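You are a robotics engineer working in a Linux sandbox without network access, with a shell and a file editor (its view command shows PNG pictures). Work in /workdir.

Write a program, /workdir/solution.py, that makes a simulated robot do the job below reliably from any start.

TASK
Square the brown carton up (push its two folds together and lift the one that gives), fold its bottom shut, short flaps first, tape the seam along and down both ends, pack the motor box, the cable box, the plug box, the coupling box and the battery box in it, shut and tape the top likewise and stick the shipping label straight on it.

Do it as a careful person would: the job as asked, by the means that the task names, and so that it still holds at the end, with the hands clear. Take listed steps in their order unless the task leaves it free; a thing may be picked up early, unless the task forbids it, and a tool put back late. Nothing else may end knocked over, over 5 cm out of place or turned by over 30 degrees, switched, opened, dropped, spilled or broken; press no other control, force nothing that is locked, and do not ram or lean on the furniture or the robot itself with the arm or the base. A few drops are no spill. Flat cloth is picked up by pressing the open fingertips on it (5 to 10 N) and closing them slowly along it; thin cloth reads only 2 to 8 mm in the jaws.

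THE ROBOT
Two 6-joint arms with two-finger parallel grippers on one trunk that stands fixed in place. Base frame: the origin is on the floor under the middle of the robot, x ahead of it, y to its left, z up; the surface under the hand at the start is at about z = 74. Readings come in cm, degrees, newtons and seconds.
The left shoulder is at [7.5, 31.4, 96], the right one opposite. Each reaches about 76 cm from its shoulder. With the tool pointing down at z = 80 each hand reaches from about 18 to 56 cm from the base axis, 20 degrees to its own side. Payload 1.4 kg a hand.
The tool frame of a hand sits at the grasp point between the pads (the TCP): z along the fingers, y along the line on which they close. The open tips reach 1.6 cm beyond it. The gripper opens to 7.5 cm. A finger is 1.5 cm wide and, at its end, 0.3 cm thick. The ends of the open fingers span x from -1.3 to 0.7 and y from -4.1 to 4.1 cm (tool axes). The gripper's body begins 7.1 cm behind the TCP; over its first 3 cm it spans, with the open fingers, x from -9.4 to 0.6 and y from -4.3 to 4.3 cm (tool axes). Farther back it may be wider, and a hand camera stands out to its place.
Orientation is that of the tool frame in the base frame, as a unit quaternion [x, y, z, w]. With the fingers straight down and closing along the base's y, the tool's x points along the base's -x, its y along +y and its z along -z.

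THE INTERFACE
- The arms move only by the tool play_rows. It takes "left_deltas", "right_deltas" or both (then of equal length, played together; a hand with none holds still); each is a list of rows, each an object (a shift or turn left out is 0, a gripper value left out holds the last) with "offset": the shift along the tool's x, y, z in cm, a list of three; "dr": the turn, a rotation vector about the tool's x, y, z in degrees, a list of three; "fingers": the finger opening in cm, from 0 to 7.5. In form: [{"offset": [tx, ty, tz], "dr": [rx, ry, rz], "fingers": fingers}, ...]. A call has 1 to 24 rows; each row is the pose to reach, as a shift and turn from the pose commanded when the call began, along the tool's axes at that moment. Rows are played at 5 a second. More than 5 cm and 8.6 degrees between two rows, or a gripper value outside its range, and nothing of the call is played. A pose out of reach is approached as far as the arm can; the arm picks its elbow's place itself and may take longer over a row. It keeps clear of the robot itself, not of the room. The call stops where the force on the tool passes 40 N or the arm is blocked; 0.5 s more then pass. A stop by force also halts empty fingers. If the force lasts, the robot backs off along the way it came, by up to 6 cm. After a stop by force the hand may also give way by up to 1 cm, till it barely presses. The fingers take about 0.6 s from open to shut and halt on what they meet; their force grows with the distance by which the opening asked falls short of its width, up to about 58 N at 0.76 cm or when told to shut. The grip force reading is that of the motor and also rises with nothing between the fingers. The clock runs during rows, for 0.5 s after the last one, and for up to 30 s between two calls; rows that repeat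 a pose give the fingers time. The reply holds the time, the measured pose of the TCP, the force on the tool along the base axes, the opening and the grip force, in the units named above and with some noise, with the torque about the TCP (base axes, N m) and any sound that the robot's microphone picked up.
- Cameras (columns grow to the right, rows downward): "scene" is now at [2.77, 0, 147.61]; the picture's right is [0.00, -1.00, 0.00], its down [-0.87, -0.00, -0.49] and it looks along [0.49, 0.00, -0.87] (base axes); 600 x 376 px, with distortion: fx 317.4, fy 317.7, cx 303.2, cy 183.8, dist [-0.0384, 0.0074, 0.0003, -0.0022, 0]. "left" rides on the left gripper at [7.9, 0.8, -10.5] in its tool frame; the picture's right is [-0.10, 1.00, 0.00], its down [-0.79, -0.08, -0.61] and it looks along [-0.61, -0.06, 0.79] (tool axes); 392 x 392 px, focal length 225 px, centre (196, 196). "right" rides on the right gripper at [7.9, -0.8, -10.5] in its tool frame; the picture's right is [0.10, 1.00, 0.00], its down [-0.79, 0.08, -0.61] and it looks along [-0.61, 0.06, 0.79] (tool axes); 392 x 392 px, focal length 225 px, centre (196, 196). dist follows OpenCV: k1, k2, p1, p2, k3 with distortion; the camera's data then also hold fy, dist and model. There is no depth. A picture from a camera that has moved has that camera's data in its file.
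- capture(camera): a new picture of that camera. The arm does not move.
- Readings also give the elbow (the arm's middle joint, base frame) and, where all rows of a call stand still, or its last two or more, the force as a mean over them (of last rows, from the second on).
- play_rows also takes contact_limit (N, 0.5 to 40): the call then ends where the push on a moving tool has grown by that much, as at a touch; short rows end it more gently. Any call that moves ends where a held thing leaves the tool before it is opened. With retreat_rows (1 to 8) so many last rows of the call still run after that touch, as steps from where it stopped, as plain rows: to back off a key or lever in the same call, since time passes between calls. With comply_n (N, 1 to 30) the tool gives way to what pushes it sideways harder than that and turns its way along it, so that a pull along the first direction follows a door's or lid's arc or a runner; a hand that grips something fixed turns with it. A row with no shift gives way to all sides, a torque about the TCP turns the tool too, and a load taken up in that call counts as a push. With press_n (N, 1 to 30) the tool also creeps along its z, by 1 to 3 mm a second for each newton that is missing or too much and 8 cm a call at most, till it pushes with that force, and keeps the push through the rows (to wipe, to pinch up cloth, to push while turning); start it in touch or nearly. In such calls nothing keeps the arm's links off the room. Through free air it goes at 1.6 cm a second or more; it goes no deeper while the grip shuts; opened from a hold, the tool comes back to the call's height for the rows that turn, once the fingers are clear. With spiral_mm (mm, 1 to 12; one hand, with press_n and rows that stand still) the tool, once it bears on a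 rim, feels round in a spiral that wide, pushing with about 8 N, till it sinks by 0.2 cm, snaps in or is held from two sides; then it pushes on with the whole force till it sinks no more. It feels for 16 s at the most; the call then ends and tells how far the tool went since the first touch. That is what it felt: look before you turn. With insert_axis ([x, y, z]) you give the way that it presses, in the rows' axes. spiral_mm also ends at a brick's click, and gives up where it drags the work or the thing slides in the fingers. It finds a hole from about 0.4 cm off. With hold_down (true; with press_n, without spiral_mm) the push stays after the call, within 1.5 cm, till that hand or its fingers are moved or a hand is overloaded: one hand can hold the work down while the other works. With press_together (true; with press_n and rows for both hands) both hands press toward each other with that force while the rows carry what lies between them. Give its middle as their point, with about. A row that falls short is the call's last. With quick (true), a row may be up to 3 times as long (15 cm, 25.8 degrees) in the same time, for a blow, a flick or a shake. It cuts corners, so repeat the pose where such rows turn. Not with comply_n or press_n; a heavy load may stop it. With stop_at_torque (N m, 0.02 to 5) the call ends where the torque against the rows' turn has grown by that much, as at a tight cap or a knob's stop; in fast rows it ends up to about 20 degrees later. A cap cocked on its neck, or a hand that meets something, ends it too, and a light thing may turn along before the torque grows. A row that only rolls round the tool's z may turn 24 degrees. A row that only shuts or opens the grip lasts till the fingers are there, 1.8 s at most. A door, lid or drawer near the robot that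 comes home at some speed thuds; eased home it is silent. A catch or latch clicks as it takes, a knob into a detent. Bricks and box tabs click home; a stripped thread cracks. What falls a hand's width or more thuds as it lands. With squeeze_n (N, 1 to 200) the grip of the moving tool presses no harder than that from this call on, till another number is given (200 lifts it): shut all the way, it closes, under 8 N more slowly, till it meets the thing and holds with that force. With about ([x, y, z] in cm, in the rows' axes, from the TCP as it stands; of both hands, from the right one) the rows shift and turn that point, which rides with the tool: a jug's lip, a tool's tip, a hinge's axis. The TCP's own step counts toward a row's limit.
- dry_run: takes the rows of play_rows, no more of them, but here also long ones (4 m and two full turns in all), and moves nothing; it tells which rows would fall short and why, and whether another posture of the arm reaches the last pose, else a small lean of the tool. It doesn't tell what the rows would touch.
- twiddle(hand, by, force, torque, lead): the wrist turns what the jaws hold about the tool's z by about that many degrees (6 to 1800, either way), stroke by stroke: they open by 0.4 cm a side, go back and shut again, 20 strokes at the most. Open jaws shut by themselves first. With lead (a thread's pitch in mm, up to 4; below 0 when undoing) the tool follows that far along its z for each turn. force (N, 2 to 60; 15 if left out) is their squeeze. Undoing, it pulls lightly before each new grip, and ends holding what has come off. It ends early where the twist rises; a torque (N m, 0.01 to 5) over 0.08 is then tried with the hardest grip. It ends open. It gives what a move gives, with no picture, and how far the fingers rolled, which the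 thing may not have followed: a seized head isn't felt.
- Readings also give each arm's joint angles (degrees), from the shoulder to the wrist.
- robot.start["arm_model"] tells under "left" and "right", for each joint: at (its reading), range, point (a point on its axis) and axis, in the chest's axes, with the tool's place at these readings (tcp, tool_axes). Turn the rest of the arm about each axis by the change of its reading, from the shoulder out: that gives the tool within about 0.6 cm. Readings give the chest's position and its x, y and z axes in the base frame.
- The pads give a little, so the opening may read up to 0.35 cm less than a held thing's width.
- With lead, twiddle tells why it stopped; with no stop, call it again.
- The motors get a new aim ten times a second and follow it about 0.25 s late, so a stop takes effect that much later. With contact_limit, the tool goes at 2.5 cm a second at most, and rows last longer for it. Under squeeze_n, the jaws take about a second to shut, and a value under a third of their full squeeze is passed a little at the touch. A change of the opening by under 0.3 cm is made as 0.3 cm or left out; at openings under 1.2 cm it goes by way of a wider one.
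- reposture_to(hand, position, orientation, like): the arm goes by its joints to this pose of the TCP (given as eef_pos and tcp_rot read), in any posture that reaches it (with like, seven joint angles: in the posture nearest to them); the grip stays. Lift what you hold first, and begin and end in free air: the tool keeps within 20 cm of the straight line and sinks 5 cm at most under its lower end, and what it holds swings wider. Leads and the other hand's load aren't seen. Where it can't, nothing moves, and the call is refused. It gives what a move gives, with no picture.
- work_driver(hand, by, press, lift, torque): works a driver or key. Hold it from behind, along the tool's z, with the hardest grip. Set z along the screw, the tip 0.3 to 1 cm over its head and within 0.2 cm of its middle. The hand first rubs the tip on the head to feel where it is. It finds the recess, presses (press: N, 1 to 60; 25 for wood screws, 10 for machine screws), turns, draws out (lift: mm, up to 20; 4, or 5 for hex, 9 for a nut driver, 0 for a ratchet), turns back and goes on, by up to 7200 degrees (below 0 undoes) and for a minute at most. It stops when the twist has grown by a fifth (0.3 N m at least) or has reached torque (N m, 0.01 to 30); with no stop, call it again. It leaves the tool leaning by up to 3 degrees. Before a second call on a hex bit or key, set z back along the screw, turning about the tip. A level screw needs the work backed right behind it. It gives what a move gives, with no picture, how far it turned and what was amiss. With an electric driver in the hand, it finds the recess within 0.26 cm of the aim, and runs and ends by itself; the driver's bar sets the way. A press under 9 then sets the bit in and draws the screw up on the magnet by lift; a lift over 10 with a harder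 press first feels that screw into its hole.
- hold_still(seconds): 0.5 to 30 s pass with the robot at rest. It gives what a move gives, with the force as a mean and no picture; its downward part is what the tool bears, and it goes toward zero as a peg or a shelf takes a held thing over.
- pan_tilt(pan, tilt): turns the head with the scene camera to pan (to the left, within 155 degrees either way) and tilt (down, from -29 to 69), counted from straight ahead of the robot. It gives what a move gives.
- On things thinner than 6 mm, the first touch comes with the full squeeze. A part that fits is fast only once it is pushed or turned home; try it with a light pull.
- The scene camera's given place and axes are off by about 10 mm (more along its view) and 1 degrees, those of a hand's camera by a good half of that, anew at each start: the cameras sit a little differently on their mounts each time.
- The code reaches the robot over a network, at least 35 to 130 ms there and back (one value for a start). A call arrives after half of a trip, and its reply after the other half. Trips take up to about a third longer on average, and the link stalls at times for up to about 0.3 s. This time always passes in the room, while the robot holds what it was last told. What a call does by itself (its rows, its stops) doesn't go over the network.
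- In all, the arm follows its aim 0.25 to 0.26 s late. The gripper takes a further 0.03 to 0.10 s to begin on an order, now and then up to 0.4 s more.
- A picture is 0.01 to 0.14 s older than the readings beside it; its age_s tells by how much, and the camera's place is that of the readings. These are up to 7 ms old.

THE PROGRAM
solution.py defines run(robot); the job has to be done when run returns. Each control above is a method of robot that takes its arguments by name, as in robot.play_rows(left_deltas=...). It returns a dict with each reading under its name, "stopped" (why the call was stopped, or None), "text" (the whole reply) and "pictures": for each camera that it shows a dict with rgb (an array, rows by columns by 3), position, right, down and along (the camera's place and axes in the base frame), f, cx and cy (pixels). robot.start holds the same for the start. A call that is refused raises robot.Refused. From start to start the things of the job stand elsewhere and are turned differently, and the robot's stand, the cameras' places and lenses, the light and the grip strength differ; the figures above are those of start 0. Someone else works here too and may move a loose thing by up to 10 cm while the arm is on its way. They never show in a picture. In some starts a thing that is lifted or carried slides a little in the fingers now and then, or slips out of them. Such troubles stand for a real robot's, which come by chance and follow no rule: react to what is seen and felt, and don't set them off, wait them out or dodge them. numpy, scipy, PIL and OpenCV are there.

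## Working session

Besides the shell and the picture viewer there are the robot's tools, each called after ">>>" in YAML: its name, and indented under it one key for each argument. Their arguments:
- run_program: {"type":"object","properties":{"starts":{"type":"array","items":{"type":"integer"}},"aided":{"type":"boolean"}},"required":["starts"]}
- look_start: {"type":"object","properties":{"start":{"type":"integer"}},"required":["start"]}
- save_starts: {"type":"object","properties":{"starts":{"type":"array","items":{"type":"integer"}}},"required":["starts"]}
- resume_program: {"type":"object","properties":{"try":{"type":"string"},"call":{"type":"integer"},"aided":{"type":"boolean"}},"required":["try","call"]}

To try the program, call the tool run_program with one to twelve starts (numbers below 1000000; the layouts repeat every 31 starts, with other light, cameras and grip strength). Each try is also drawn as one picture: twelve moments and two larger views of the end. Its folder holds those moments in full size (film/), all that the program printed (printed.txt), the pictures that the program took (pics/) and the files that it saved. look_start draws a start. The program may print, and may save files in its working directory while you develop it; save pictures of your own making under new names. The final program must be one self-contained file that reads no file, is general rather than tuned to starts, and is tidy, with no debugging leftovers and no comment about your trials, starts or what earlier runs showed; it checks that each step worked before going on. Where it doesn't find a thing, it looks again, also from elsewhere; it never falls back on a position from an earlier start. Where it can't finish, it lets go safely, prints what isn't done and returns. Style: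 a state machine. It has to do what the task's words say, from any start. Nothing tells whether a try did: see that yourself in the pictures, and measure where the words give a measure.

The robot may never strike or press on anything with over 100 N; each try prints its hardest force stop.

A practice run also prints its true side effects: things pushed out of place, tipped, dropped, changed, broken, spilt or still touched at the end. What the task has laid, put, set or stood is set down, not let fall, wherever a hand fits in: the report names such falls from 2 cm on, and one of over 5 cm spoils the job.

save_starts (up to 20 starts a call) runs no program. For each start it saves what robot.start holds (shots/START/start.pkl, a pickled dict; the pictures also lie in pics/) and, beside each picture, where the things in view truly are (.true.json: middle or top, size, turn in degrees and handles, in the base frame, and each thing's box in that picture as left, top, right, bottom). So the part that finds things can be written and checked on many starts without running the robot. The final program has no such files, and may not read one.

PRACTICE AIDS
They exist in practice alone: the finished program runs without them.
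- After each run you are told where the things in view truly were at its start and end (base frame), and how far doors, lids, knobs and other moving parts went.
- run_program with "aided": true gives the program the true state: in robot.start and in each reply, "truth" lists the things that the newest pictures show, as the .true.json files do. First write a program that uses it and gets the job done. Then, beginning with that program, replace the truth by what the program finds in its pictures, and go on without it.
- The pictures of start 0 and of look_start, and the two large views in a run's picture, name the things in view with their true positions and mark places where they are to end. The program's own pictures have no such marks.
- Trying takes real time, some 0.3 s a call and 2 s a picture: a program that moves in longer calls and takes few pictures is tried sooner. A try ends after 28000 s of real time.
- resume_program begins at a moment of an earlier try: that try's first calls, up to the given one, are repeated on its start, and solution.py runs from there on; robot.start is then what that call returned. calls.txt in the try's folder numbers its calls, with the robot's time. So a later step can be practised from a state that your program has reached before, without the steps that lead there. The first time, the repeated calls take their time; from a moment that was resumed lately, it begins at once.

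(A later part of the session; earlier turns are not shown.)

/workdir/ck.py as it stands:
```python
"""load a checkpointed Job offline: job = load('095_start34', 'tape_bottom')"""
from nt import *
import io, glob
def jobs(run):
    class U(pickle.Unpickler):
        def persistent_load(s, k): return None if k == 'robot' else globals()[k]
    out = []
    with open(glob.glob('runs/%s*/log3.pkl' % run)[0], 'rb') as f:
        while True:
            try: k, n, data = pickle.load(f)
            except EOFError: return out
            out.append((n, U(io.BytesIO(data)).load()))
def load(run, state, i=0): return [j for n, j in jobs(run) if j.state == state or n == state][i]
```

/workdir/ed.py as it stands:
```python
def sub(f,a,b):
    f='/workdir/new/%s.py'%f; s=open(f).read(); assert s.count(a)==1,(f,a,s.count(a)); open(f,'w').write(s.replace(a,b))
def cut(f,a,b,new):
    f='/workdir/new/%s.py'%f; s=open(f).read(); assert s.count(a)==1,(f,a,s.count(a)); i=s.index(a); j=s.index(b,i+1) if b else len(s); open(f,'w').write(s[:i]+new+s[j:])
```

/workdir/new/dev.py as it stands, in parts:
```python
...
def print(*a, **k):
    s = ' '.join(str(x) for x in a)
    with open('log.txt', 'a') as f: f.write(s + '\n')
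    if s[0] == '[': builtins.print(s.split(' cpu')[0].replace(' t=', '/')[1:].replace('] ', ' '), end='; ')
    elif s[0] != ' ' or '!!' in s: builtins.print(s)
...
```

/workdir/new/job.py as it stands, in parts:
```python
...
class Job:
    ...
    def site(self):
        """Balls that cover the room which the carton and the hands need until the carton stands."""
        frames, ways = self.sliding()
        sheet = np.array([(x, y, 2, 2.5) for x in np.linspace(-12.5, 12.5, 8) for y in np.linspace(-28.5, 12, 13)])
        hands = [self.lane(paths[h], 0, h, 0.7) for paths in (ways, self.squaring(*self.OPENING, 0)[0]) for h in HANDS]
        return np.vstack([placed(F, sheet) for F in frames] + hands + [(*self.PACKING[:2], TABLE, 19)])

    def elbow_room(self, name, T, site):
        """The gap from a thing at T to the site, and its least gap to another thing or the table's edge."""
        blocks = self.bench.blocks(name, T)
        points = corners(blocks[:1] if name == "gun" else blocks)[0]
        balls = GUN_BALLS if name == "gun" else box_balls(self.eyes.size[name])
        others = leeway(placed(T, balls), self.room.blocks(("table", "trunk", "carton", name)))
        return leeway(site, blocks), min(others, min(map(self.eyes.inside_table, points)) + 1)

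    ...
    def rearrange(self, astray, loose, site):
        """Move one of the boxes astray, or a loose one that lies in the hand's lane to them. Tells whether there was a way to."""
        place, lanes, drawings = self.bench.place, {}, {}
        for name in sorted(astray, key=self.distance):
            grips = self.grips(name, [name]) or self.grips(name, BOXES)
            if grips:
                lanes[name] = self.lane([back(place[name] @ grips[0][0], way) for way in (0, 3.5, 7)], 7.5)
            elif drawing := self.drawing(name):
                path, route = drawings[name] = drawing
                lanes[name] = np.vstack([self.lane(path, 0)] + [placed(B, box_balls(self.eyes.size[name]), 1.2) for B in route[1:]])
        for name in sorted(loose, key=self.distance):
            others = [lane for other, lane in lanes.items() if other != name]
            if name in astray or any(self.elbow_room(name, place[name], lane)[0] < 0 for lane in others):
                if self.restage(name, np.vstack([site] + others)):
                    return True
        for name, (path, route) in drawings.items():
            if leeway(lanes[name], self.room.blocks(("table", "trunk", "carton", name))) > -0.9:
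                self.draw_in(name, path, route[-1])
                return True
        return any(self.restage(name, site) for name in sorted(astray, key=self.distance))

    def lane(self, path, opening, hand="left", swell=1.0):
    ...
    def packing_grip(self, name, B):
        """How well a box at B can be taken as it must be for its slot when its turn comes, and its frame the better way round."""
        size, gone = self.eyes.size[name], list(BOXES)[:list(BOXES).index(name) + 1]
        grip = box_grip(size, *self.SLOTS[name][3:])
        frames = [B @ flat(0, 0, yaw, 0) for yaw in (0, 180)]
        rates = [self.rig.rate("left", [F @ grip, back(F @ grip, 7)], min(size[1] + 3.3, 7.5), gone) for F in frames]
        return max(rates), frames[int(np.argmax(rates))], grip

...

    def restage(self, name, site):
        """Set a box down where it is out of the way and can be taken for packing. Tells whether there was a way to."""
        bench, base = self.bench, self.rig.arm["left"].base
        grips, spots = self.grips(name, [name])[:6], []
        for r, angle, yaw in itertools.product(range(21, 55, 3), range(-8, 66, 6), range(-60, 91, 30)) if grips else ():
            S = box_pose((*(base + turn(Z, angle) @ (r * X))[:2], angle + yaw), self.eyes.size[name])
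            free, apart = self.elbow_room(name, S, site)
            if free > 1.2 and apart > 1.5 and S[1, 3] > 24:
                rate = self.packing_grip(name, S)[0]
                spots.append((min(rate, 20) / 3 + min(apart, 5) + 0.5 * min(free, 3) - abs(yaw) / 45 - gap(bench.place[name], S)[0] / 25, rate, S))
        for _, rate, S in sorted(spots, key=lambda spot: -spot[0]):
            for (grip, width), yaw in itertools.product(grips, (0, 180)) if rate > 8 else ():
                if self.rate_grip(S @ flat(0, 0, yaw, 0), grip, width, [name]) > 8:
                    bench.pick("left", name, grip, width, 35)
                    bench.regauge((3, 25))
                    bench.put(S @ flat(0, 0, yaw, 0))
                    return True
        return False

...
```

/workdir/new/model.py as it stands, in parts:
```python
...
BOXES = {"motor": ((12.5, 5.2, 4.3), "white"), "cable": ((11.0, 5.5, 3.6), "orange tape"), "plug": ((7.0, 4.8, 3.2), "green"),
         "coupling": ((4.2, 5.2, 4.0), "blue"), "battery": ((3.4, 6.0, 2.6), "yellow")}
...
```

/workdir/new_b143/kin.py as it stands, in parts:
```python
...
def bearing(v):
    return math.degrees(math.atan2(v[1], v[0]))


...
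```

```bash
cd /workdir && cat > e_.py <<'E'
from ed import *
sub('job','''        return any(self.restage(name, site) for name in sorted(astray, key=self.distance))
''','''        return (any(self.restage(name, site) for name in sorted(astray, key=self.distance))
                or any(self.restage(name, site, -math.inf) for name in astray if self.elbow_room(name, place[name], site)[0] < 0))
''')
sub('job','''    def restage(self, name, site):
        """Set a box down where it is out of the way and can be taken for packing. Tells whether there was a way to."""''','''    def restage(self, name, site, least=8):
        """Set a box down where it is out of the way and can be taken for packing at least so well. Tells whether there was a way to."""''')
sub('job','range(21, 55, 3), range(-8, 66, 6)','range(21, 58, 3), range(-8, 66, 6)')
sub('job','itertools.product(grips, (0, 180)) if rate > 8 else ():','itertools.product(grips, (0, 180)) if rate > least else ():')
E
python3 e_.py; ./build.sh dev none 3; cat > t66.py <<'E'
from ck import *
j=load('143_start66',205)
b=j.bench
b.pick=lambda *a: print('pick',a[1],a[2][:3,2:].T)
b.regauge=lambda *a: None
b.put=lambda S: print('put',S[:3,3],bearing(S[:3,0]), j.packing_grip('cable',S)[0])
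t=time.time()
print(j.rearrange({'cable'},BOXES,j.site()), time.time()-t)
E
python3 t66.py; cat dr.sh; cat new/dev.py | sed -n 1,139p
```

```text
2187 solution.py
pick cable [[-0.71  0.   -0.71]
 [ 0.    0.    0.3 ]]
put [62.19 27.69 75.8 ] -122.00000000023803 -108.40614131031428
True 0.9173464775085449
#!/bin/bash
# dr.sh "layouts" flags
L=($1); A=(); B=(); for i in "${!L[@]}"; do if ((i%2)); then B+=(${L[$i]}); else A+=(${L[$i]}); fi; done
OMP_NUM_THREADS=1 python3 dry.py ${A[@]} $2 > /tmp/dry0.txt 2>&1 & OMP_NUM_THREADS=1 python3 dry.py ${B[@]} $2 > /tmp/dry1.txt 2>&1; wait
cat /tmp/dry0.txt /tmp/dry1.txt | (grep -q Traceback /tmp/dry[01].txt && tail -20 || sort -n) | cut -c1-220


# ---- development only ----
import pickle, glob, io, time, traceback
np.set_printoptions(precision=1, suppress=True, linewidth=170)
import builtins
def print(*a, **k):
    s = ' '.join(str(x) for x in a)
    with open('log.txt', 'a') as f: f.write(s + '\n')
    if s[0] == '[': builtins.print(s.split(' cpu')[0].replace(' t=', '/')[1:].replace('] ', ' '), end='; ')
    elif s[0] != ' ' or '!!' in s: builtins.print(s)
class Proxy:
    def __init__(s, robot):
        s._r, s.n, s.t, s.truth, s.last = robot, 0, robot.start.get('time_s', 0), {}, robot.start
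    def __getattr__(s, k):
        f = getattr(s._r, k)
        if k in ('start', 'Refused'): return f
        def call(**a):
            try: r = f(**a)
            except s._r.Refused as e:
                print('   !! after call', s.n, k, 'refused:', str(e)[:200]); raise
            s.n += 1
            s.t = r.get('time_s', s.t)
            if 'left_force' in r: s.last = r
            if r.get('pictures'): s.truth = {t['name']: t for t in r.get('truth') or []}
            if r.get('stopped'): print('   !! call', s.n, 'stopped:', r['stopped'])
            if any('out of reach' in k for k in r): print('   !! call', s.n, 'short', {h: (vec(*r[h + '_joint angles']).round(), vec(*r[h + '_eef_pos'])) for h in HANDS if h + '_deltas' in a})
            h = str(r.get('heard', ''))
            if h.replace('rip', '').replace('snap', '').strip(', '): print('   !! call', s.n, 'heard', h[:80])
            return r
        return call
class Pick(pickle.Pickler):
    def persistent_id(s, o):
        if isinstance(o, Proxy): return 'robot'
        if isinstance(o, type) and o.__name__ in ('Job', 'Bench', 'Rig', 'Room', 'Eyes', 'Arm'): return o.__name__
def dump(job):
    b = io.BytesIO(); Pick(b, 4).dump(job); return b.getvalue()
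def undump(data, robot):
    class U(pickle.Unpickler):
        def persistent_load(s, k): return robot if k == 'robot' else globals()[k]
    return U(io.BytesIO(data)).load()
def key(r): return np.array([r['time_s'] / 3, *r['left_joint angles'], *r['right_joint angles']])
def checkpoint(job, tag):
    job.rig.wait(0.5); r = job.rig.robot
    with open('log3.pkl', 'ab') as f: pickle.dump((key(r.last), r.n, dump(job)), f)
    print('[%d t=%.0f] %s' % (r.n, r.t, tag), flush=True)
def restore(robot):
    best = (0.25, None)
    for p in sorted(glob.glob('/workdir/runs/*/log3.pkl'))[::-1][:40]:
        with open(p, 'rb') as f:
            while True:
                try: k, n, data = pickle.load(f)
                except EOFError: break
                d = np.abs(k - key(robot.start)).max()
                if d < best[0] - 1e-9: best = (d, n, data)
    robot.n = best[1]
    with open('log3.pkl', 'ab') as f: pickle.dump((key(robot.start), *best[1:]), f)
    return undump(best[2], robot)
def true_carton(T):
    th = 90; B = 'brown carton '
    for s in ('left', 'right', 'back'):
        if B + s + ' wall' in T: th = T[B + s + ' wall']['now']; th = 180 - th if s == 'back' else th
    d, n = vec(-cos(th), sin(th), 0), vec(sin(th), cos(th), 0)
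    a, b = [], []
    for s, w in {'front': -8.5 * d - 0.15 * Y, 'back': 8.5 * d + 0.15 * Y, 'left': 12 * X + 0.17 * n, 'right': -12 * X - 0.17 * n}.items():
        k = B + s + ' wall' if s != 'front' else B[:-1]
        if k in T: a.append(w); b.append(T[k]['centre'])
        for e, sg in (('top', 1), ('bottom', -1)):
            k = B + s + ' ' + e + ' flap'
            if k in T: a.append(w + Z * sg * (4.7 if s in ('left', 'right') else 5.1)); b.append(T[k]['pivot'])
    a, b = np.array(a), np.array(b, float)
    if len(a) < 3 or np.linalg.svd(a - a.mean(0))[1][1] < 1: return None, th
    R = Rot.align_vectors(b - b.mean(0), a - a.mean(0))[0].as_matrix()
    return pose(b.mean(0) - R @ a.mean(0), R), th
def diff(b, name):
    T = b.rig.robot.truth
    if name == 'carton':
        F, th = true_carton(T); C = b.frame(); s = 'carton %s' % b.carton.round(0).astype(int)
        if F is not None: s += ' e%s %.0f tilt%.0f th%.0f' % (C[:3, 3] - F[:3, 3], wrap(bearing(C[:3, 0]) - bearing(F[:3, 0]), 180), np.degrees(np.arccos(np.abs(F[2, :3]).max().clip(0, 1))), th)
        return s + ' ' + ' '.join('%s%.0f' % (''.join(w[0] for w in n.split()[2:4]), t['now']) for n, t in sorted(T.items()) if n.endswith('flap') and abs(t['now']) > 4)
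    t = T.get({'gun': 'red tape gun', 'label': 'shipping label'}.get(name, name + ' box')); P = b.place[name]
    s = '%s(%.0f %.0f %.0f)' % (name[:4], *P[:2, 3], bearing(P[:3, 0]))
    return s + ('e(%.1f %.1f %.1f %.0f)' % (*(P[:3, 3] - t['centre']), wrap(bearing(P[:3, 0]) - t['yaw'], 90)) if t else '')
SCORES = []; _match = match
def match(*a):
    r = _match(*a); SCORES.append(r[0]); return r
_spot = Bench.spot
def spot(b, pic, name, anywhere=True):
    ok = _spot(b, pic, name, anywhere); hand = pic.hand is not None
    s = (diff(b, name) if ok else name + ' UNSEEN') + ' q%.2f' % max(SCORES or [0]); SCORES.clear()
    last = globals().setdefault('LAST', {})
    now = (ok, hand, (b.carton[:3] if name == 'carton' else b.place[name][:2, 3]) if ok else 0)
    if name not in last or last[name][:2] != now[:2] or np.abs(last[name][2] - now[2]).max() > 0.5 or name == 'carton' and anywhere:
        print('   %d%s %s' % (b.rig.robot.n, 'H' if hand else 's', s))
    last[name] = now
    with open('sights.pkl', 'ab') as f: pickle.dump((b.rig.robot.n, name, ok, pic.T, b.stance, b.carton, dict(b.place)), f)
    return ok
Bench.spot = spot
_held = Eyes.held
def held(e, hand, name, grip):
    g = _held(e, hand, name, grip)
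    print('   %d held' % e.rig.robot.n, name, '-' if g is None else '%s %s' % ((inv(g) @ grip)[:3, 3], rotvec((inv(g) @ grip)[:3, :3])), 'q%.2f' % max(SCORES)); SCORES.clear()
    return g
Eyes.held = held
def show(g, tag='', hands=HANDS):
    print('   %d' % g.robot.n, tag, ' | '.join('%s %s lag%s F%s' % (h[0], apply(g.now[h], g.point[h]), g.lag(h), vec(*g.robot.last[h + '_force']).round()) for h in hands))
def run(robot):
    robot = Proxy(robot)
    job = restore(robot) if robot.t > 0 else Job(robot)
    job.bench.__dict__.setdefault('doubted', {})
    globals().get('patch', lambda job: None)(job)
    step = Job.step
    class Stop(Exception): pass
    def stepped(job):
        checkpoint(job, job.state + ' cpu%.0f' % time.process_time())
        if job.state == STOP or sum(int(v) for k, v in job.failures.items() if k != "true_up") >= before + MAXFAIL: raise Stop
        step(job)
    before = sum(int(v) for k, v in job.failures.items() if k != "true_up")
    Job.step = stepped
    try: job.run()
    except Stop: pass
_play = Rig.play
def play(g, commands, fingers=None, **o):
    _play(g, commands, fingers, **o)
    with open('moves.pkl', 'ab') as f:
        for h, c in commands.items(): pickle.dump(dict(n=g.robot.n, h=h, rows=np.array(c), motors=g.motors[h], goal=g.goal[h], angles=g.angles[h], slack=g.slack[h], trim=g.trim[h], push=g.push[h], load=g.load[h][0], lag=g.lag(h), F=g.robot.last[h + '_force']), f)
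Rig.play = play
_taped = Eyes.taped
def taped(e, pic, points, across):
    blue = sample(pic.tint[..., 1], pic.project(points[:, None] + np.outer((-5.5, 5.5, -1.2, 0, 1.2), across)))
    print('   %d taped' % e.rig.robot.n, (100 * (blue[:, :2].min(1) - blue[:, 2:].min(1))).round())
    return _taped(e, pic, points, across)
Eyes.taped = taped
_stuck = Job.stuck_label
def stuck(j):
    L = _stuck(j); T = j.rig.robot.truth; t = T.get('shipping label'); F = true_carton(T)[0]
    print('   %d label' % j.rig.robot.n, None if L is None else (L[:2, 3], round(bearing(L[:3, 0]), 1)), 'q%.2f' % max(SCORES or [0]), t and F is not None and (apply(inv(F), vec(*t['centre'])), round(wrap(t['yaw'] - bearing(F[:3, 0]), 90), 1))); SCORES.clear()
    return L
Job.stuck_label = stuck
```

>>> run_program:
  starts: [97,112,107,111,93,94,95,96,98,99,100,101]

```text
start 97: the program ran to its end; ended at 347 s after 226 calls; force stops 0; side effects: none; picture: runs/146_start97/film.png
truly, at the start (base frame, cm): brown carton middle [48.9, -4.8, 74.2], turned -104.0 degrees; motor box middle [52.5, 30.9, 76.1], turned -37.0 degrees; brown carton inside top [44.6, -3.6, 82.8], turned -104.0 degrees; cable box middle [71.6, 4.0, 75.8], turned 166.0 degrees; plug box middle [71.5, 19.3, 75.6], turned -166.0 degrees; coupling box middle [43.9, 15.4, 76.0], turned -162.0 degrees; battery box middle [60.0, 20.5, 75.3], turned -16.0 degrees; brown carton back bottom flap middle [35.6, -18.9, 75.2], turned to 0.0 degrees (shut 90.0, open 0.0); brown carton front bottom flap middle [39.8, -2.4, 74.2], turned to 0.0 degrees (shut 90.0, open 0.0); brown carton left bottom flap middle [41.0, 0.9, 74.9], turned to 0.0 degrees (shut 90.0, open 0.0); brown carton back wall middle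 [44.6, -21.2, 75.2], turned to 178.0 degrees (shut 90.0, open 0.0); brown carton left wall middle [49.7, -1.4, 74.9], turned to 2.0 degrees (shut 90.0, open 0.0); brown carton back top flap middle [53.7, -23.5, 75.2], turned to 0.0 degrees (shut 90.0, open 0.0); brown carton front top flap middle [58.0, -7.1, 74.2], turned to 0.0 degrees (shut 90.0, open 0.0); brown carton left top flap middle [58.5, -3.6, 74.9], turned to 0.0 degrees (shut 90.0, open 0.0); red tape gun middle [50.0, -44.0, 76.9], turned 1.0 degrees
truly, at the end (base frame, cm): motor box middle [47.1, 46.5, 76.1], turned 22.0 degrees; brown carton inside top [44.6, -3.6, 82.8], turned -104.0 degrees; cable box middle [71.6, 4.0, 75.8], turned 166.0 degrees; plug box middle [56.0, 22.6, 75.6], turned -179.0 degrees; coupling box middle [37.6, 39.1, 76.0], turned -76.0 degrees; battery box middle [53.7, 33.3, 75.3], turned -85.0 degrees; shipping label middle [78.3, -35.9, 81.5], turned -92.0 degrees; red tape gun middle [43.6, -54.4, 76.9], turned 34.0 degrees; brown carton back bottom flap middle [35.6, -18.9, 75.2], turned to 0.0 degrees (shut 90.0, open 0.0); brown carton back wall middle [44.6, -21.2, 75.2], turned to 178.0 degrees (shut 90.0, open 0.0)
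truly, parts that move: brown carton back bottom flap turns from 90 (shut) to 0 (open) degrees: 0 at the start, 0 to 0 on the way, 0 at the end; brown carton front bottom flap turns from 90 (shut) to 0 (open) degrees: 0 at the start, 0 to 0 on the way, 0 at the end; brown carton left bottom flap turns from 90 (shut) to 0 (open) degrees: 0 at the start, 0 to 0 on the way, 0 at the end; brown carton back wall turns from 90 (shut) to 0 (open) degrees: 178 at the start, 178 to 178 on the way, 178 at the end; brown carton left wall turns from 90 (shut) to 0 (open) degrees: 2 at the start, 2 to 2 on the way, 2 at the end; brown carton back top flap turns from 90 (shut) to 0 (open) degrees: 0 at the start, 0 to 0 on the way, 0 at the end; brown carton front top flap turns from 90 (shut) to 0 (open) degrees: 0 at the start, 0 to 0 on the way, 0 at the end; brown carton left top flap turns from 90 (shut) to 0 (open) degrees: 0 at the start, 0 to 0 on the way, 0 at the end
1/2 calibrate; 57/97 survey; 61/101 stage_gun; 82/131 clear;    !! call 94 stopped: stopped in row 21 (left hand): the held thing left the tool; the commanded pose is now the measured one
Could not make room for the carton: a move was cut short (stopped in row 21 (left hand): the held thing left the tool; the commanded pose is now the measured one).
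109/169 clear; 128/196 clear; 148/226 clear; 160/249 clear; 186/288 clear; 206/317 clear; Could not make room for the carton: the fingers have missed the plug.
226/347 clear;

start 112: the program ran to its end; ended at 540 s after 402 calls; force stops 0; side effects: none; picture: runs/146_start112/film.png
truly, at the start (base frame, cm): brown carton middle [44.2, 6.2, 74.2], turned -90.0 degrees; motor box middle [31.7, 36.4, 76.1], turned 72.0 degrees; brown carton inside top [39.7, 6.2, 82.8], turned -90.0 degrees; cable box middle [50.4, 37.9, 75.8], turned 0.0 degrees; plug box middle [66.1, 8.4, 75.6], turned -172.0 degrees; coupling box middle [56.5, 24.6, 76.0], turned -72.0 degrees; battery box middle [64.4, 30.5, 75.3], turned -82.0 degrees; shipping label middle [72.1, -34.6, 81.5], turned -55.0 degrees; brown carton back bottom flap middle [34.7, -10.7, 75.2], turned to 0.0 degrees (shut 90.0, open 0.0); brown carton front bottom flap middle [34.8, 6.2, 74.2], turned to 0.0 degrees (shut 90.0, open 0.0); brown carton left bottom flap middle [35.2, 9.8, 74.9], turned to 0.0 degrees (shut 90.0, open 0.0); brown carton back wall middle [44.1, -10.8, 75.2], turned to 178.0 degrees (shut 90.0, open 0.0); brown carton left wall middle [44.2, 9.7, 74.9], turned to 2.0 degrees (shut 90.0, open 0.0); brown carton back top flap middle [53.5, -10.9, 75.2], turned to 0.0 degrees (shut 90.0, open 0.0); brown carton front top flap middle [53.6, 6.1, 74.2], turned to 0.0 degrees (shut 90.0, open 0.0); brown carton left top flap middle [53.2, 9.7, 74.9], turned to 0.0 degrees (shut 90.0, open 0.0)
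truly, at the end (base frame, cm): motor box middle [31.7, 36.4, 76.1], turned 72.0 degrees; brown carton inside top [39.7, 6.2, 82.8], turned -90.0 degrees; cable box middle [50.4, 37.9, 75.8], turned 0.0 degrees; plug box middle [66.1, 8.4, 75.6], turned -172.0 degrees; coupling box middle [56.5, 24.6, 76.0], turned -72.0 degrees; battery box middle [63.3, 34.8, 75.3], turned -86.0 degrees; shipping label middle [72.1, -34.6, 81.5], turned -55.0 degrees; brown carton left top flap middle [53.2, 9.7, 74.9], turned to 0.0 degrees (shut 90.0, open 0.0); red tape gun middle [37.6, -45.4, 76.9], turned 35.0 degrees; brown carton front top flap middle [53.6, 6.1, 74.2], turned to 0.0 degrees (shut 90.0, open 0.0); brown carton left wall middle [44.2, 9.7, 74.9], turned to 2.0 degrees (shut 90.0, open 0.0); brown carton left bottom flap middle [35.2, 9.8, 74.9], turned to 0.0 degrees (shut 90.0, open 0.0); brown carton front bottom flap middle [34.8, 6.2, 74.2], turned to 0.0 degrees (shut 90.0, open 0.0); carton leaflet middle [87.6, 3.5, 87.3], turned -97.0 degrees
truly, parts that move: brown carton back bottom flap turns from 90 (shut) to 0 (open) degrees: 0 at the start, 0 to 0 on the way, 0 at the end; brown carton front bottom flap turns from 90 (shut) to 0 (open) degrees: 0 at the start, 0 to 0 on the way, 0 at the end; brown carton left bottom flap turns from 90 (shut) to 0 (open) degrees: 0 at the start, 0 to 0 on the way, 0 at the end; brown carton back wall turns from 90 (shut) to 0 (open) degrees: 178 at the start, 178 to 178 on the way, 178 at the end; brown carton left wall turns from 90 (shut) to 0 (open) degrees: 2 at the start, 2 to 2 on the way, 2 at the end; brown carton back top flap turns from 90 (shut) to 0 (open) degrees: 0 at the start, 0 to 0 on the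 way, 0 at the end; brown carton front top flap turns from 90 (shut) to 0 (open) degrees: 0 at the start, 0 to 0 on the way, 0 at the end; brown carton left top flap turns from 90 (shut) to 0 (open) degrees: 0 at the start, 0 to 0 on the way, 0 at the end
1/1 calibrate; 58/100 survey; 62/103 stage_gun; 82/130 clear; 102/154 clear; 125/183 clear; 148/212 clear; 169/239 clear; 190/266 clear; 211/294 clear; 231/320 clear; 251/346 clear; 271/372 clear; 291/398 clear; 314/427 clear; 334/453 clear; 354/480 clear; 376/508 clear; 402/540 clear;

start 107: the program ran to its end; ended at 911 s after 455 calls; force stops 0; side effects: pk carton right is still touched; pk carton left top is still touched; pk carton front top is still touched; pk plugs is still touched; picture: runs/146_start107/film.png
truly, at the start (base frame, cm): motor box middle [33.0, 41.0, 76.1], turned 28.0 degrees; brown carton inside top [39.5, 8.5, 82.8], turned -90.0 degrees; cable box middle [51.2, 40.8, 75.8], turned 23.0 degrees; plug box middle [66.5, 15.9, 75.6], turned -107.0 degrees; coupling box middle [63.8, 25.2, 76.0], turned 169.0 degrees; battery box middle [40.3, 31.1, 75.3], turned 9.0 degrees; shipping label middle [69.5, -33.0, 81.5], turned -90.0 degrees; brown carton back bottom flap middle [34.6, -8.5, 75.2], turned to 0.0 degrees (shut 90.0, open 0.0); brown carton front bottom flap middle [34.6, 8.5, 74.2], turned to 0.0 degrees (shut 90.0, open 0.0); brown carton left bottom flap middle [35.0, 12.0, 74.9], turned to 0.0 degrees (shut 90.0, open 0.0); brown carton back wall middle [44.0, -8.5, 75.2], turned to 178.0 degrees (shut 90.0, open 0.0); brown carton left wall middle [44.0, 12.0, 74.9], turned to 2.0 degrees (shut 90.0, open 0.0); brown carton back top flap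 middle [53.4, -8.5, 75.2], turned to 0.0 degrees (shut 90.0, open 0.0); brown carton front top flap middle [53.4, 8.5, 74.2], turned to 0.0 degrees (shut 90.0, open 0.0); brown carton left top flap middle [53.0, 12.0, 74.9], turned to 0.0 degrees (shut 90.0, open 0.0); red tape gun middle [45.4, -35.6, 76.9], turned 10.0 degrees
truly, at the end (base frame, cm): brown carton middle [44.4, -5.7, 79.2], turned 172.0 degrees; motor box middle [42.6, 7.7, 76.8], turned -6.0 degrees; plug box middle [52.4, 6.0, 76.3], turned 173.0 degrees; battery box middle [52.9, -2.6, 76.0], turned 80.0 degrees; shipping label middle [69.5, -33.0, 81.5], turned -90.0 degrees; brown carton front top flap middle [44.9, -2.3, 86.9], turned to 53.7 degrees (shut 90.0, open 0.0); brown carton back wall middle [46.4, 11.5, 79.2], turned to 91.8 degrees (shut 90.0, open 0.0); brown carton back bottom flap middle [45.8, 7.2, 74.2], turned to 90.0 degrees (shut 90.0, open 0.0); brown carton left top flap middle [54.1, 1.5, 81.3], turned to 127.7 degrees (shut 90.0, open 0.0); brown carton left bottom flap middle [53.2, 1.6, 74.5], turned to 89.7 degrees (shut 90.0, open 0.0); brown carton left wall middle [57.5, 1.1, 79.2], turned to 88.2 degrees (shut 90.0, open 0.0); brown carton back top flap middle [46.4, 11.6, 88.6], turned to -1.2 degrees (shut 90.0, open 0.0); brown carton right wall middle [33.3, 4.6, 79.2], turned to 88.2 degrees (shut 90.0, open 0.0); brown carton right top flap middle [33.2, 4.6, 88.2], turned to -1.5 degrees (shut 90.0, open 0.0); carton leaflet middle [88.9, 8.0, 87.3], turned -90.0 degrees; label feeder middle [72.1, -33.0, 77.7], turned -90.0 degrees
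truly, parts that move: brown carton back bottom flap turns from 90 (shut) to 0 (open) degrees: 0 at the start, 0 to 90.2 on the way, 90 at the end; brown carton front bottom flap turns from 90 (shut) to 0 (open) degrees: 0 at the start, 0 to 90.4 on the way, 90 at the end; brown carton left bottom flap turns from 90 (shut) to 0 (open) degrees: 0 at the start, 0 to 159.6 on the way, 89.7 at the end; brown carton back wall turns from 90 (shut) to 0 (open) degrees: 178 at the start, 45 to 178 on the way, 91.8 at the end; brown carton left wall turns from 90 (shut) to 0 (open) degrees: 2 at the start, 2 to 135 on the way, 88.2 at the end; brown carton back top flap turns from 90 (shut) to 0 (open) degrees: 0 at the start, -1.4 to 2.8 on the way, -1.2 at the end; brown carton front top flap turns from 90 (shut) to 0 (open) degrees: 0 at the start, -0.1 to 53.7 on the way, 53.7 at the end; brown carton left top flap turns from 90 (shut) to 0 (open) degrees: 0 at the start, 0 to 128.9 on the way, 127.7 at the end
1/1 calibrate; 58/110 survey; 62/114 stage_gun; 81/141 clear; 100/168 clear; 109/188 clear; 127/219 clear; 130/224 slide; 138/240 clear; 141/246 square; 155/280 turn_over; 172/319 bottom_short; 183/344 bottom_long; 218/426 tape_bottom; 276/552 turn_upright; 297/606 pack; 319/642 pack; 343/684 pack; 369/725 pack; 387/760 pack; 407/799 top_short; 419/830 top_long; Could not fold the top's long flaps: the right flap does not give.
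438/877 top_long;    !! call 447 short {'right': (array([ 23.,  32.,   0.,  93.,  19.,  48., -45.]), array([48.4, -2. , 90. ]))}
Could not fold the top's long flaps: a move was cut short (out of reach).
   !! call 448 short {'left': (array([ 34.,  38.,   0., 107.,  -7., 108.,  10.]), array([49.5,  5.7, 79.8]))}
   !! call 449 short {'left': (array([ 34.,  38.,   0., 107.,  -7., 108.,  10.]), array([49.5,  5.7, 79.8]))}
   !! call 450 short {'left': (array([ 34.,  38.,   0., 107.,  -7., 108.,  10.]), array([49.5,  5.7, 79.8]))}
451/901 top_long; Could not fold the top's long flaps: no clear way for the left arm.
   !! call 452 short {'left': (array([ 34.,  38.,   0., 107.,  -8., 108.,  10.]), array([49.6,  5.7, 79.8]))}
   !! call 453 short {'left': (array([ 34.,  38.,   0., 107.,  -8., 108.,  10.]), array([49.6,  5.7, 79.8]))}
   !! call 454 short {'left': (array([ 34.,  38.,   0., 107.,  -8., 108.,  10.]), array([49.6,  5.7, 79.8]))}
455/911 top_long;

start 111: the program ran to its end; ended at 572 s after 425 calls; force stops 0; side effects: none; picture: runs/146_start111/film.png
truly, at the start (base frame, cm): brown carton middle [49.3, 11.1, 74.2], turned -78.0 degrees; motor box middle [53.1, 29.3, 76.1], turned -9.0 degrees; brown carton inside top [45.0, 10.2, 82.8], turned -78.0 degrees; cable box middle [37.4, 37.7, 75.8], turned -29.0 degrees; plug box middle [66.4, 28.6, 75.6], turned -153.0 degrees; coupling box middle [49.6, 47.4, 76.0], turned 116.0 degrees; battery box middle [72.5, 11.2, 75.3], turned -177.0 degrees; shipping label middle [76.5, -23.4, 81.5], turned -94.0 degrees; brown carton back bottom flap middle [43.7, -7.4, 75.2], turned to 0.0 degrees (shut 90.0, open 0.0); brown carton front bottom flap middle [40.2, 9.2, 74.2], turned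 to 0.0 degrees (shut 90.0, open 0.0); brown carton left bottom flap middle [39.8, 12.7, 74.9], turned to 0.0 degrees (shut 90.0, open 0.0); brown carton back wall middle [52.8, -5.5, 75.2], turned to 178.0 degrees (shut 90.0, open 0.0); brown carton left wall middle [48.6, 14.6, 74.9], turned to 2.0 degrees (shut 90.0, open 0.0); red tape gun middle [45.5, -30.7, 76.9], turned 31.0 degrees; brown carton left top flap middle [57.4, 16.4, 74.9], turned to 0.0 degrees (shut 90.0, open 0.0); brown carton back top flap middle [62.0, -3.6, 75.2], turned to 0.0 degrees (shut 90.0, open 0.0)
truly, at the end (base frame, cm): motor box middle [36.5, 55.1, 76.1], turned 40.0 degrees; brown carton inside top [45.0, 10.2, 82.8], turned -78.0 degrees; cable box middle [37.4, 37.7, 75.8], turned -29.0 degrees; plug box middle [65.7, 34.2, 75.6], turned -176.0 degrees; coupling box middle [49.6, 47.4, 76.0], turned 116.0 degrees; battery box middle [72.5, 11.2, 75.3], turned -177.0 degrees; shipping label middle [76.5, -23.4, 81.5], turned -94.0 degrees; brown carton left top flap middle [57.4, 16.4, 74.9], turned to 0.0 degrees (shut 90.0, open 0.0); brown carton front top flap middle [58.5, 13.1, 74.2], turned to 0.0 degrees (shut 90.0, open 0.0); brown carton left wall middle [48.6, 14.6, 74.9], turned to 2.0 degrees (shut 90.0, open 0.0); red tape gun middle [43.9, -54.7, 76.9], turned 35.0 degrees; brown carton left bottom flap middle [39.8, 12.7, 74.9], turned to 0.0 degrees (shut 90.0, open 0.0); brown carton front bottom flap middle [40.2, 9.2, 74.2], turned to 0.0 degrees (shut 90.0, open 0.0); carton leaflet middle [91.2, 11.8, 87.3], turned -88.0 degrees; brown carton back top flap middle [62.0, -3.6, 75.2], turned to 0.0 degrees (shut 90.0, open 0.0); brown carton back wall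 middle [52.8, -5.5, 75.2], turned to 178.0 degrees (shut 90.0, open 0.0)
truly, parts that move: brown carton back bottom flap turns from 90 (shut) to 0 (open) degrees: 0 at the start, 0 to 0 on the way, 0 at the end; brown carton front bottom flap turns from 90 (shut) to 0 (open) degrees: 0 at the start, 0 to 0 on the way, 0 at the end; brown carton left bottom flap turns from 90 (shut) to 0 (open) degrees: 0 at the start, 0 to 0 on the way, 0 at the end; brown carton back wall turns from 90 (shut) to 0 (open) degrees: 178 at the start, 178 to 178 on the way, 178 at the end; brown carton left wall turns from 90 (shut) to 0 (open) degrees: 2 at the start, 2 to 2 on the way, 2 at the end; brown carton left top flap turns from 90 (shut) to 0 (open) degrees: 0 at the start, 0 to 0 on the way, 0 at the end; brown carton back top flap turns from 90 (shut) to 0 (open) degrees: 0 at the start, 0 to 0 on the way, 0 at the end; brown carton front top flap turns from 90 (shut) to 0 (open) degrees: 0 at the start, 0 to 0 on the way, 0 at the end
1/1 calibrate; 57/98 survey; 61/101 stage_gun; 83/130 clear; 106/161 clear; 131/192 clear; 155/223 clear; 175/250 clear; 197/278 clear; 222/309 clear; 242/336 clear; 264/364 clear; 283/390 clear; 303/416 clear; 329/449 clear; 352/478 clear; 376/509 clear; 401/541 clear; 425/572 clear;

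start 93: the program ran to its end; ended at 561 s after 407 calls; force stops 0; side effects: none; picture: runs/146_start93/film.png
truly, at the start (base frame, cm): brown carton middle [35.4, 5.1, 74.2], turned -76.0 degrees; motor box middle [27.3, 29.6, 76.1], turned 139.0 degrees; brown carton inside top [31.1, 4.0, 82.8], turned -76.0 degrees; cable box middle [40.1, 25.1, 75.8], turned -92.0 degrees; plug box middle [61.6, 6.8, 75.6], turned 144.0 degrees; coupling box middle [52.8, 30.6, 76.0], turned -119.0 degrees; battery box middle [55.6, 18.6, 75.3], turned 78.0 degrees; shipping label middle [74.9, -43.0, 81.5], turned -65.0 degrees; brown carton back bottom flap middle [30.5, -13.7, 75.2], turned to 0.0 degrees (shut 90.0, open 0.0); brown carton front bottom flap middle [26.3, 2.8, 74.2], turned to 0.0 degrees (shut 90.0, open 0.0); brown carton left bottom flap middle [25.8, 6.3, 74.9], turned to 0.0 degrees (shut 90.0, open 0.0); brown carton back wall middle [39.6, -11.4, 75.2], turned to 178.0 degrees (shut 90.0, open 0.0); brown carton left wall middle [34.5, 8.5, 74.9], turned to 2.0 degrees (shut 90.0, open 0.0); brown carton left top flap middle [43.3, 10.7, 74.9], turned to 0.0 degrees (shut 90.0, open 0.0); brown carton back top flap middle [48.7, -9.1, 75.2], turned to 0.0 degrees (shut 90.0, open 0.0); brown carton front top flap middle [44.5, 7.4, 74.2], turned to 0.0 degrees (shut 90.0, open 0.0)
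truly, at the end (base frame, cm): motor box middle [32.3, 37.6, 76.1], turned -163.0 degrees; brown carton inside top [31.1, 4.0, 82.8], turned -76.0 degrees; cable box middle [47.5, 47.0, 75.8], turned 172.0 degrees; plug box middle [61.6, 6.8, 75.6], turned 144.0 degrees; coupling box middle [59.4, 34.0, 76.0], turned -86.0 degrees; battery box middle [60.1, 45.8, 75.3], turned 107.0 degrees; shipping label middle [74.9, -43.0, 81.5], turned -65.0 degrees; red tape gun middle [37.9, -45.6, 76.9], turned 36.0 degrees; brown carton left top flap middle [43.3, 10.7, 74.9], turned to 0.0 degrees (shut 90.0, open 0.0); brown carton front top flap middle [44.5, 7.4, 74.2], turned to 0.0 degrees (shut 90.0, open 0.0); brown carton back bottom flap middle [30.5, -13.7, 75.2], turned to 0.0 degrees (shut 90.0, open 0.0); brown carton left wall middle [34.5, 8.5, 74.9], turned to 2.0 degrees (shut 90.0, open 0.0)
truly, parts that move: brown carton back bottom flap turns from 90 (shut) to 0 (open) degrees: 0 at the start, 0 to 0 on the way, 0 at the end; brown carton front bottom flap turns from 90 (shut) to 0 (open) degrees: 0 at the start, 0 to 0 on the way, 0 at the end; brown carton left bottom flap turns from 90 (shut) to 0 (open) degrees: 0 at the start, 0 to 0 on the way, 0 at the end; brown carton back wall turns from 90 (shut) to 0 (open) degrees: 178 at the start, 178 to 178 on the way, 178 at the end; brown carton left wall turns from 90 (shut) to 0 (open) degrees: 2 at the start, 2 to 2 on the way, 2 at the end; brown carton left top flap turns from 90 (shut) to 0 (open) degrees: 0 at the start, 0 to 0 on the way, 0 at the end; brown carton back top flap turns from 90 (shut) to 0 (open) degrees: 0 at the start, 0 to 0 on the way, 0 at the end; brown carton front top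 flap turns from 90 (shut) to 0 (open) degrees: 0 at the start, 0 to 0 on the way, 0 at the end
1/1 calibrate; 59/107 survey; 63/110 stage_gun; 83/138 clear; 99/161 clear; 117/188 clear; 135/213 clear; 161/247 clear; 183/275 clear; 204/302 clear; 230/334 clear; 251/361 clear; 271/387 clear; 294/417 clear; 316/445 clear; 340/476 clear; 359/501 clear; 381/529 clear; 407/561 clear;

start 94: the program ran to its end; ended at 1240 s after 648 calls; force stops 0; side effects: none; picture: runs/146_start94/film.png
truly, at the start (base frame, cm): brown carton middle [32.0, 8.1, 74.2], turned -65.0 degrees; motor box middle [36.8, 47.3, 76.1], turned 42.0 degrees; brown carton inside top [28.0, 6.2, 82.8], turned -65.0 degrees; cable box middle [59.9, 19.9, 75.8], turned 18.0 degrees; plug box middle [49.3, 43.7, 75.6], turned 51.0 degrees; coupling box middle [38.1, 34.2, 76.0], turned -124.0 degrees; battery box middle [47.3, 25.8, 75.3], turned -122.0 degrees; shipping label middle [64.1, -33.0, 81.5], turned -90.0 degrees; brown carton back bottom flap middle [30.7, -11.3, 75.2], turned to 0.0 degrees (shut 90.0, open 0.0); brown carton front bottom flap middle [23.5, 4.1, 74.2], turned to 0.0 degrees (shut 90.0, open 0.0); brown carton left bottom flap middle [22.4, 7.5, 74.9], turned to 0.0 degrees (shut 90.0, open 0.0); brown carton back wall middle [39.2, -7.3, 75.2], turned to 178.0 degrees (shut 90.0, open 0.0); brown carton left wall middle [30.5, 11.3, 74.9], turned to 2.0 degrees (shut 90.0, open 0.0); brown carton back top flap middle [47.7, -3.3, 75.2], turned to 0.0 degrees (shut 90.0, open 0.0); brown carton front top flap middle [40.5, 12.1, 74.2], turned to 0.0 degrees (shut 90.0, open 0.0); brown carton left top flap middle [38.7, 15.1, 74.9],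 turned to 0.0 degrees (shut 90.0, open 0.0)
truly, at the end (base frame, cm): brown carton middle [51.9, -5.3, 79.2], turned -160.0 degrees; shipping label middle [49.7, -0.8, 84.5], turned -71.0 degrees; red tape gun middle [41.3, -34.1, 76.9], turned -5.0 degrees
truly, parts that move: brown carton back bottom flap turns from 90 (shut) to 0 (open) degrees: 0 at the start, -1.6 to 90.4 on the way, 90 at the end; brown carton front bottom flap turns from 90 (shut) to 0 (open) degrees: 0 at the start, -1.5 to 90.4 on the way, 90 at the end; brown carton left bottom flap turns from 90 (shut) to 0 (open) degrees: 0 at the start, 0 to 157 on the way, 89.7 at the end; brown carton back wall turns from 90 (shut) to 0 (open) degrees: 178 at the start, 45 to 178 on the way, 89.7 at the end; brown carton left wall turns from 90 (shut) to 0 (open) degrees: 2 at the start, 2 to 135 on the way, 90.3 at the end; brown carton back top flap turns from 90 (shut) to 0 (open) degrees: 0 at the start, -0.5 to 90.3 on the way, 90 at the end; brown carton front top flap turns from 90 (shut) to 0 (open) degrees: 0 at the start, 0 to 90.3 on the way, 90.1 at the end; brown carton left top flap turns from 90 (shut) to 0 (open) degrees: 0 at the start, 0 to 121.5 on the way, 89.9 at the end
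1/1 calibrate; 56/98 survey; 60/102 stage_gun; 78/128 clear; 101/162 clear; 122/198 clear; 125/202 slide; 136/223 clear; 139/229 square; 152/262 turn_over; 167/299 bottom_short; 180/327 bottom_long; 218/411 tape_bottom; Could not tape the bottom: there is no tape down the far end.
292/561 tape_bottom; 309/593 turn_upright; 331/646 pack; 353/682 pack; 381/726 pack; 401/755 pack; 421/788 pack; 446/829 pack; 468/866 top_short; 479/895 top_long; 502/944 tape_top; 573/1093 label; 612/1176 rub_label; 627/1212 return_gun; The carton is packed, taped and labelled.

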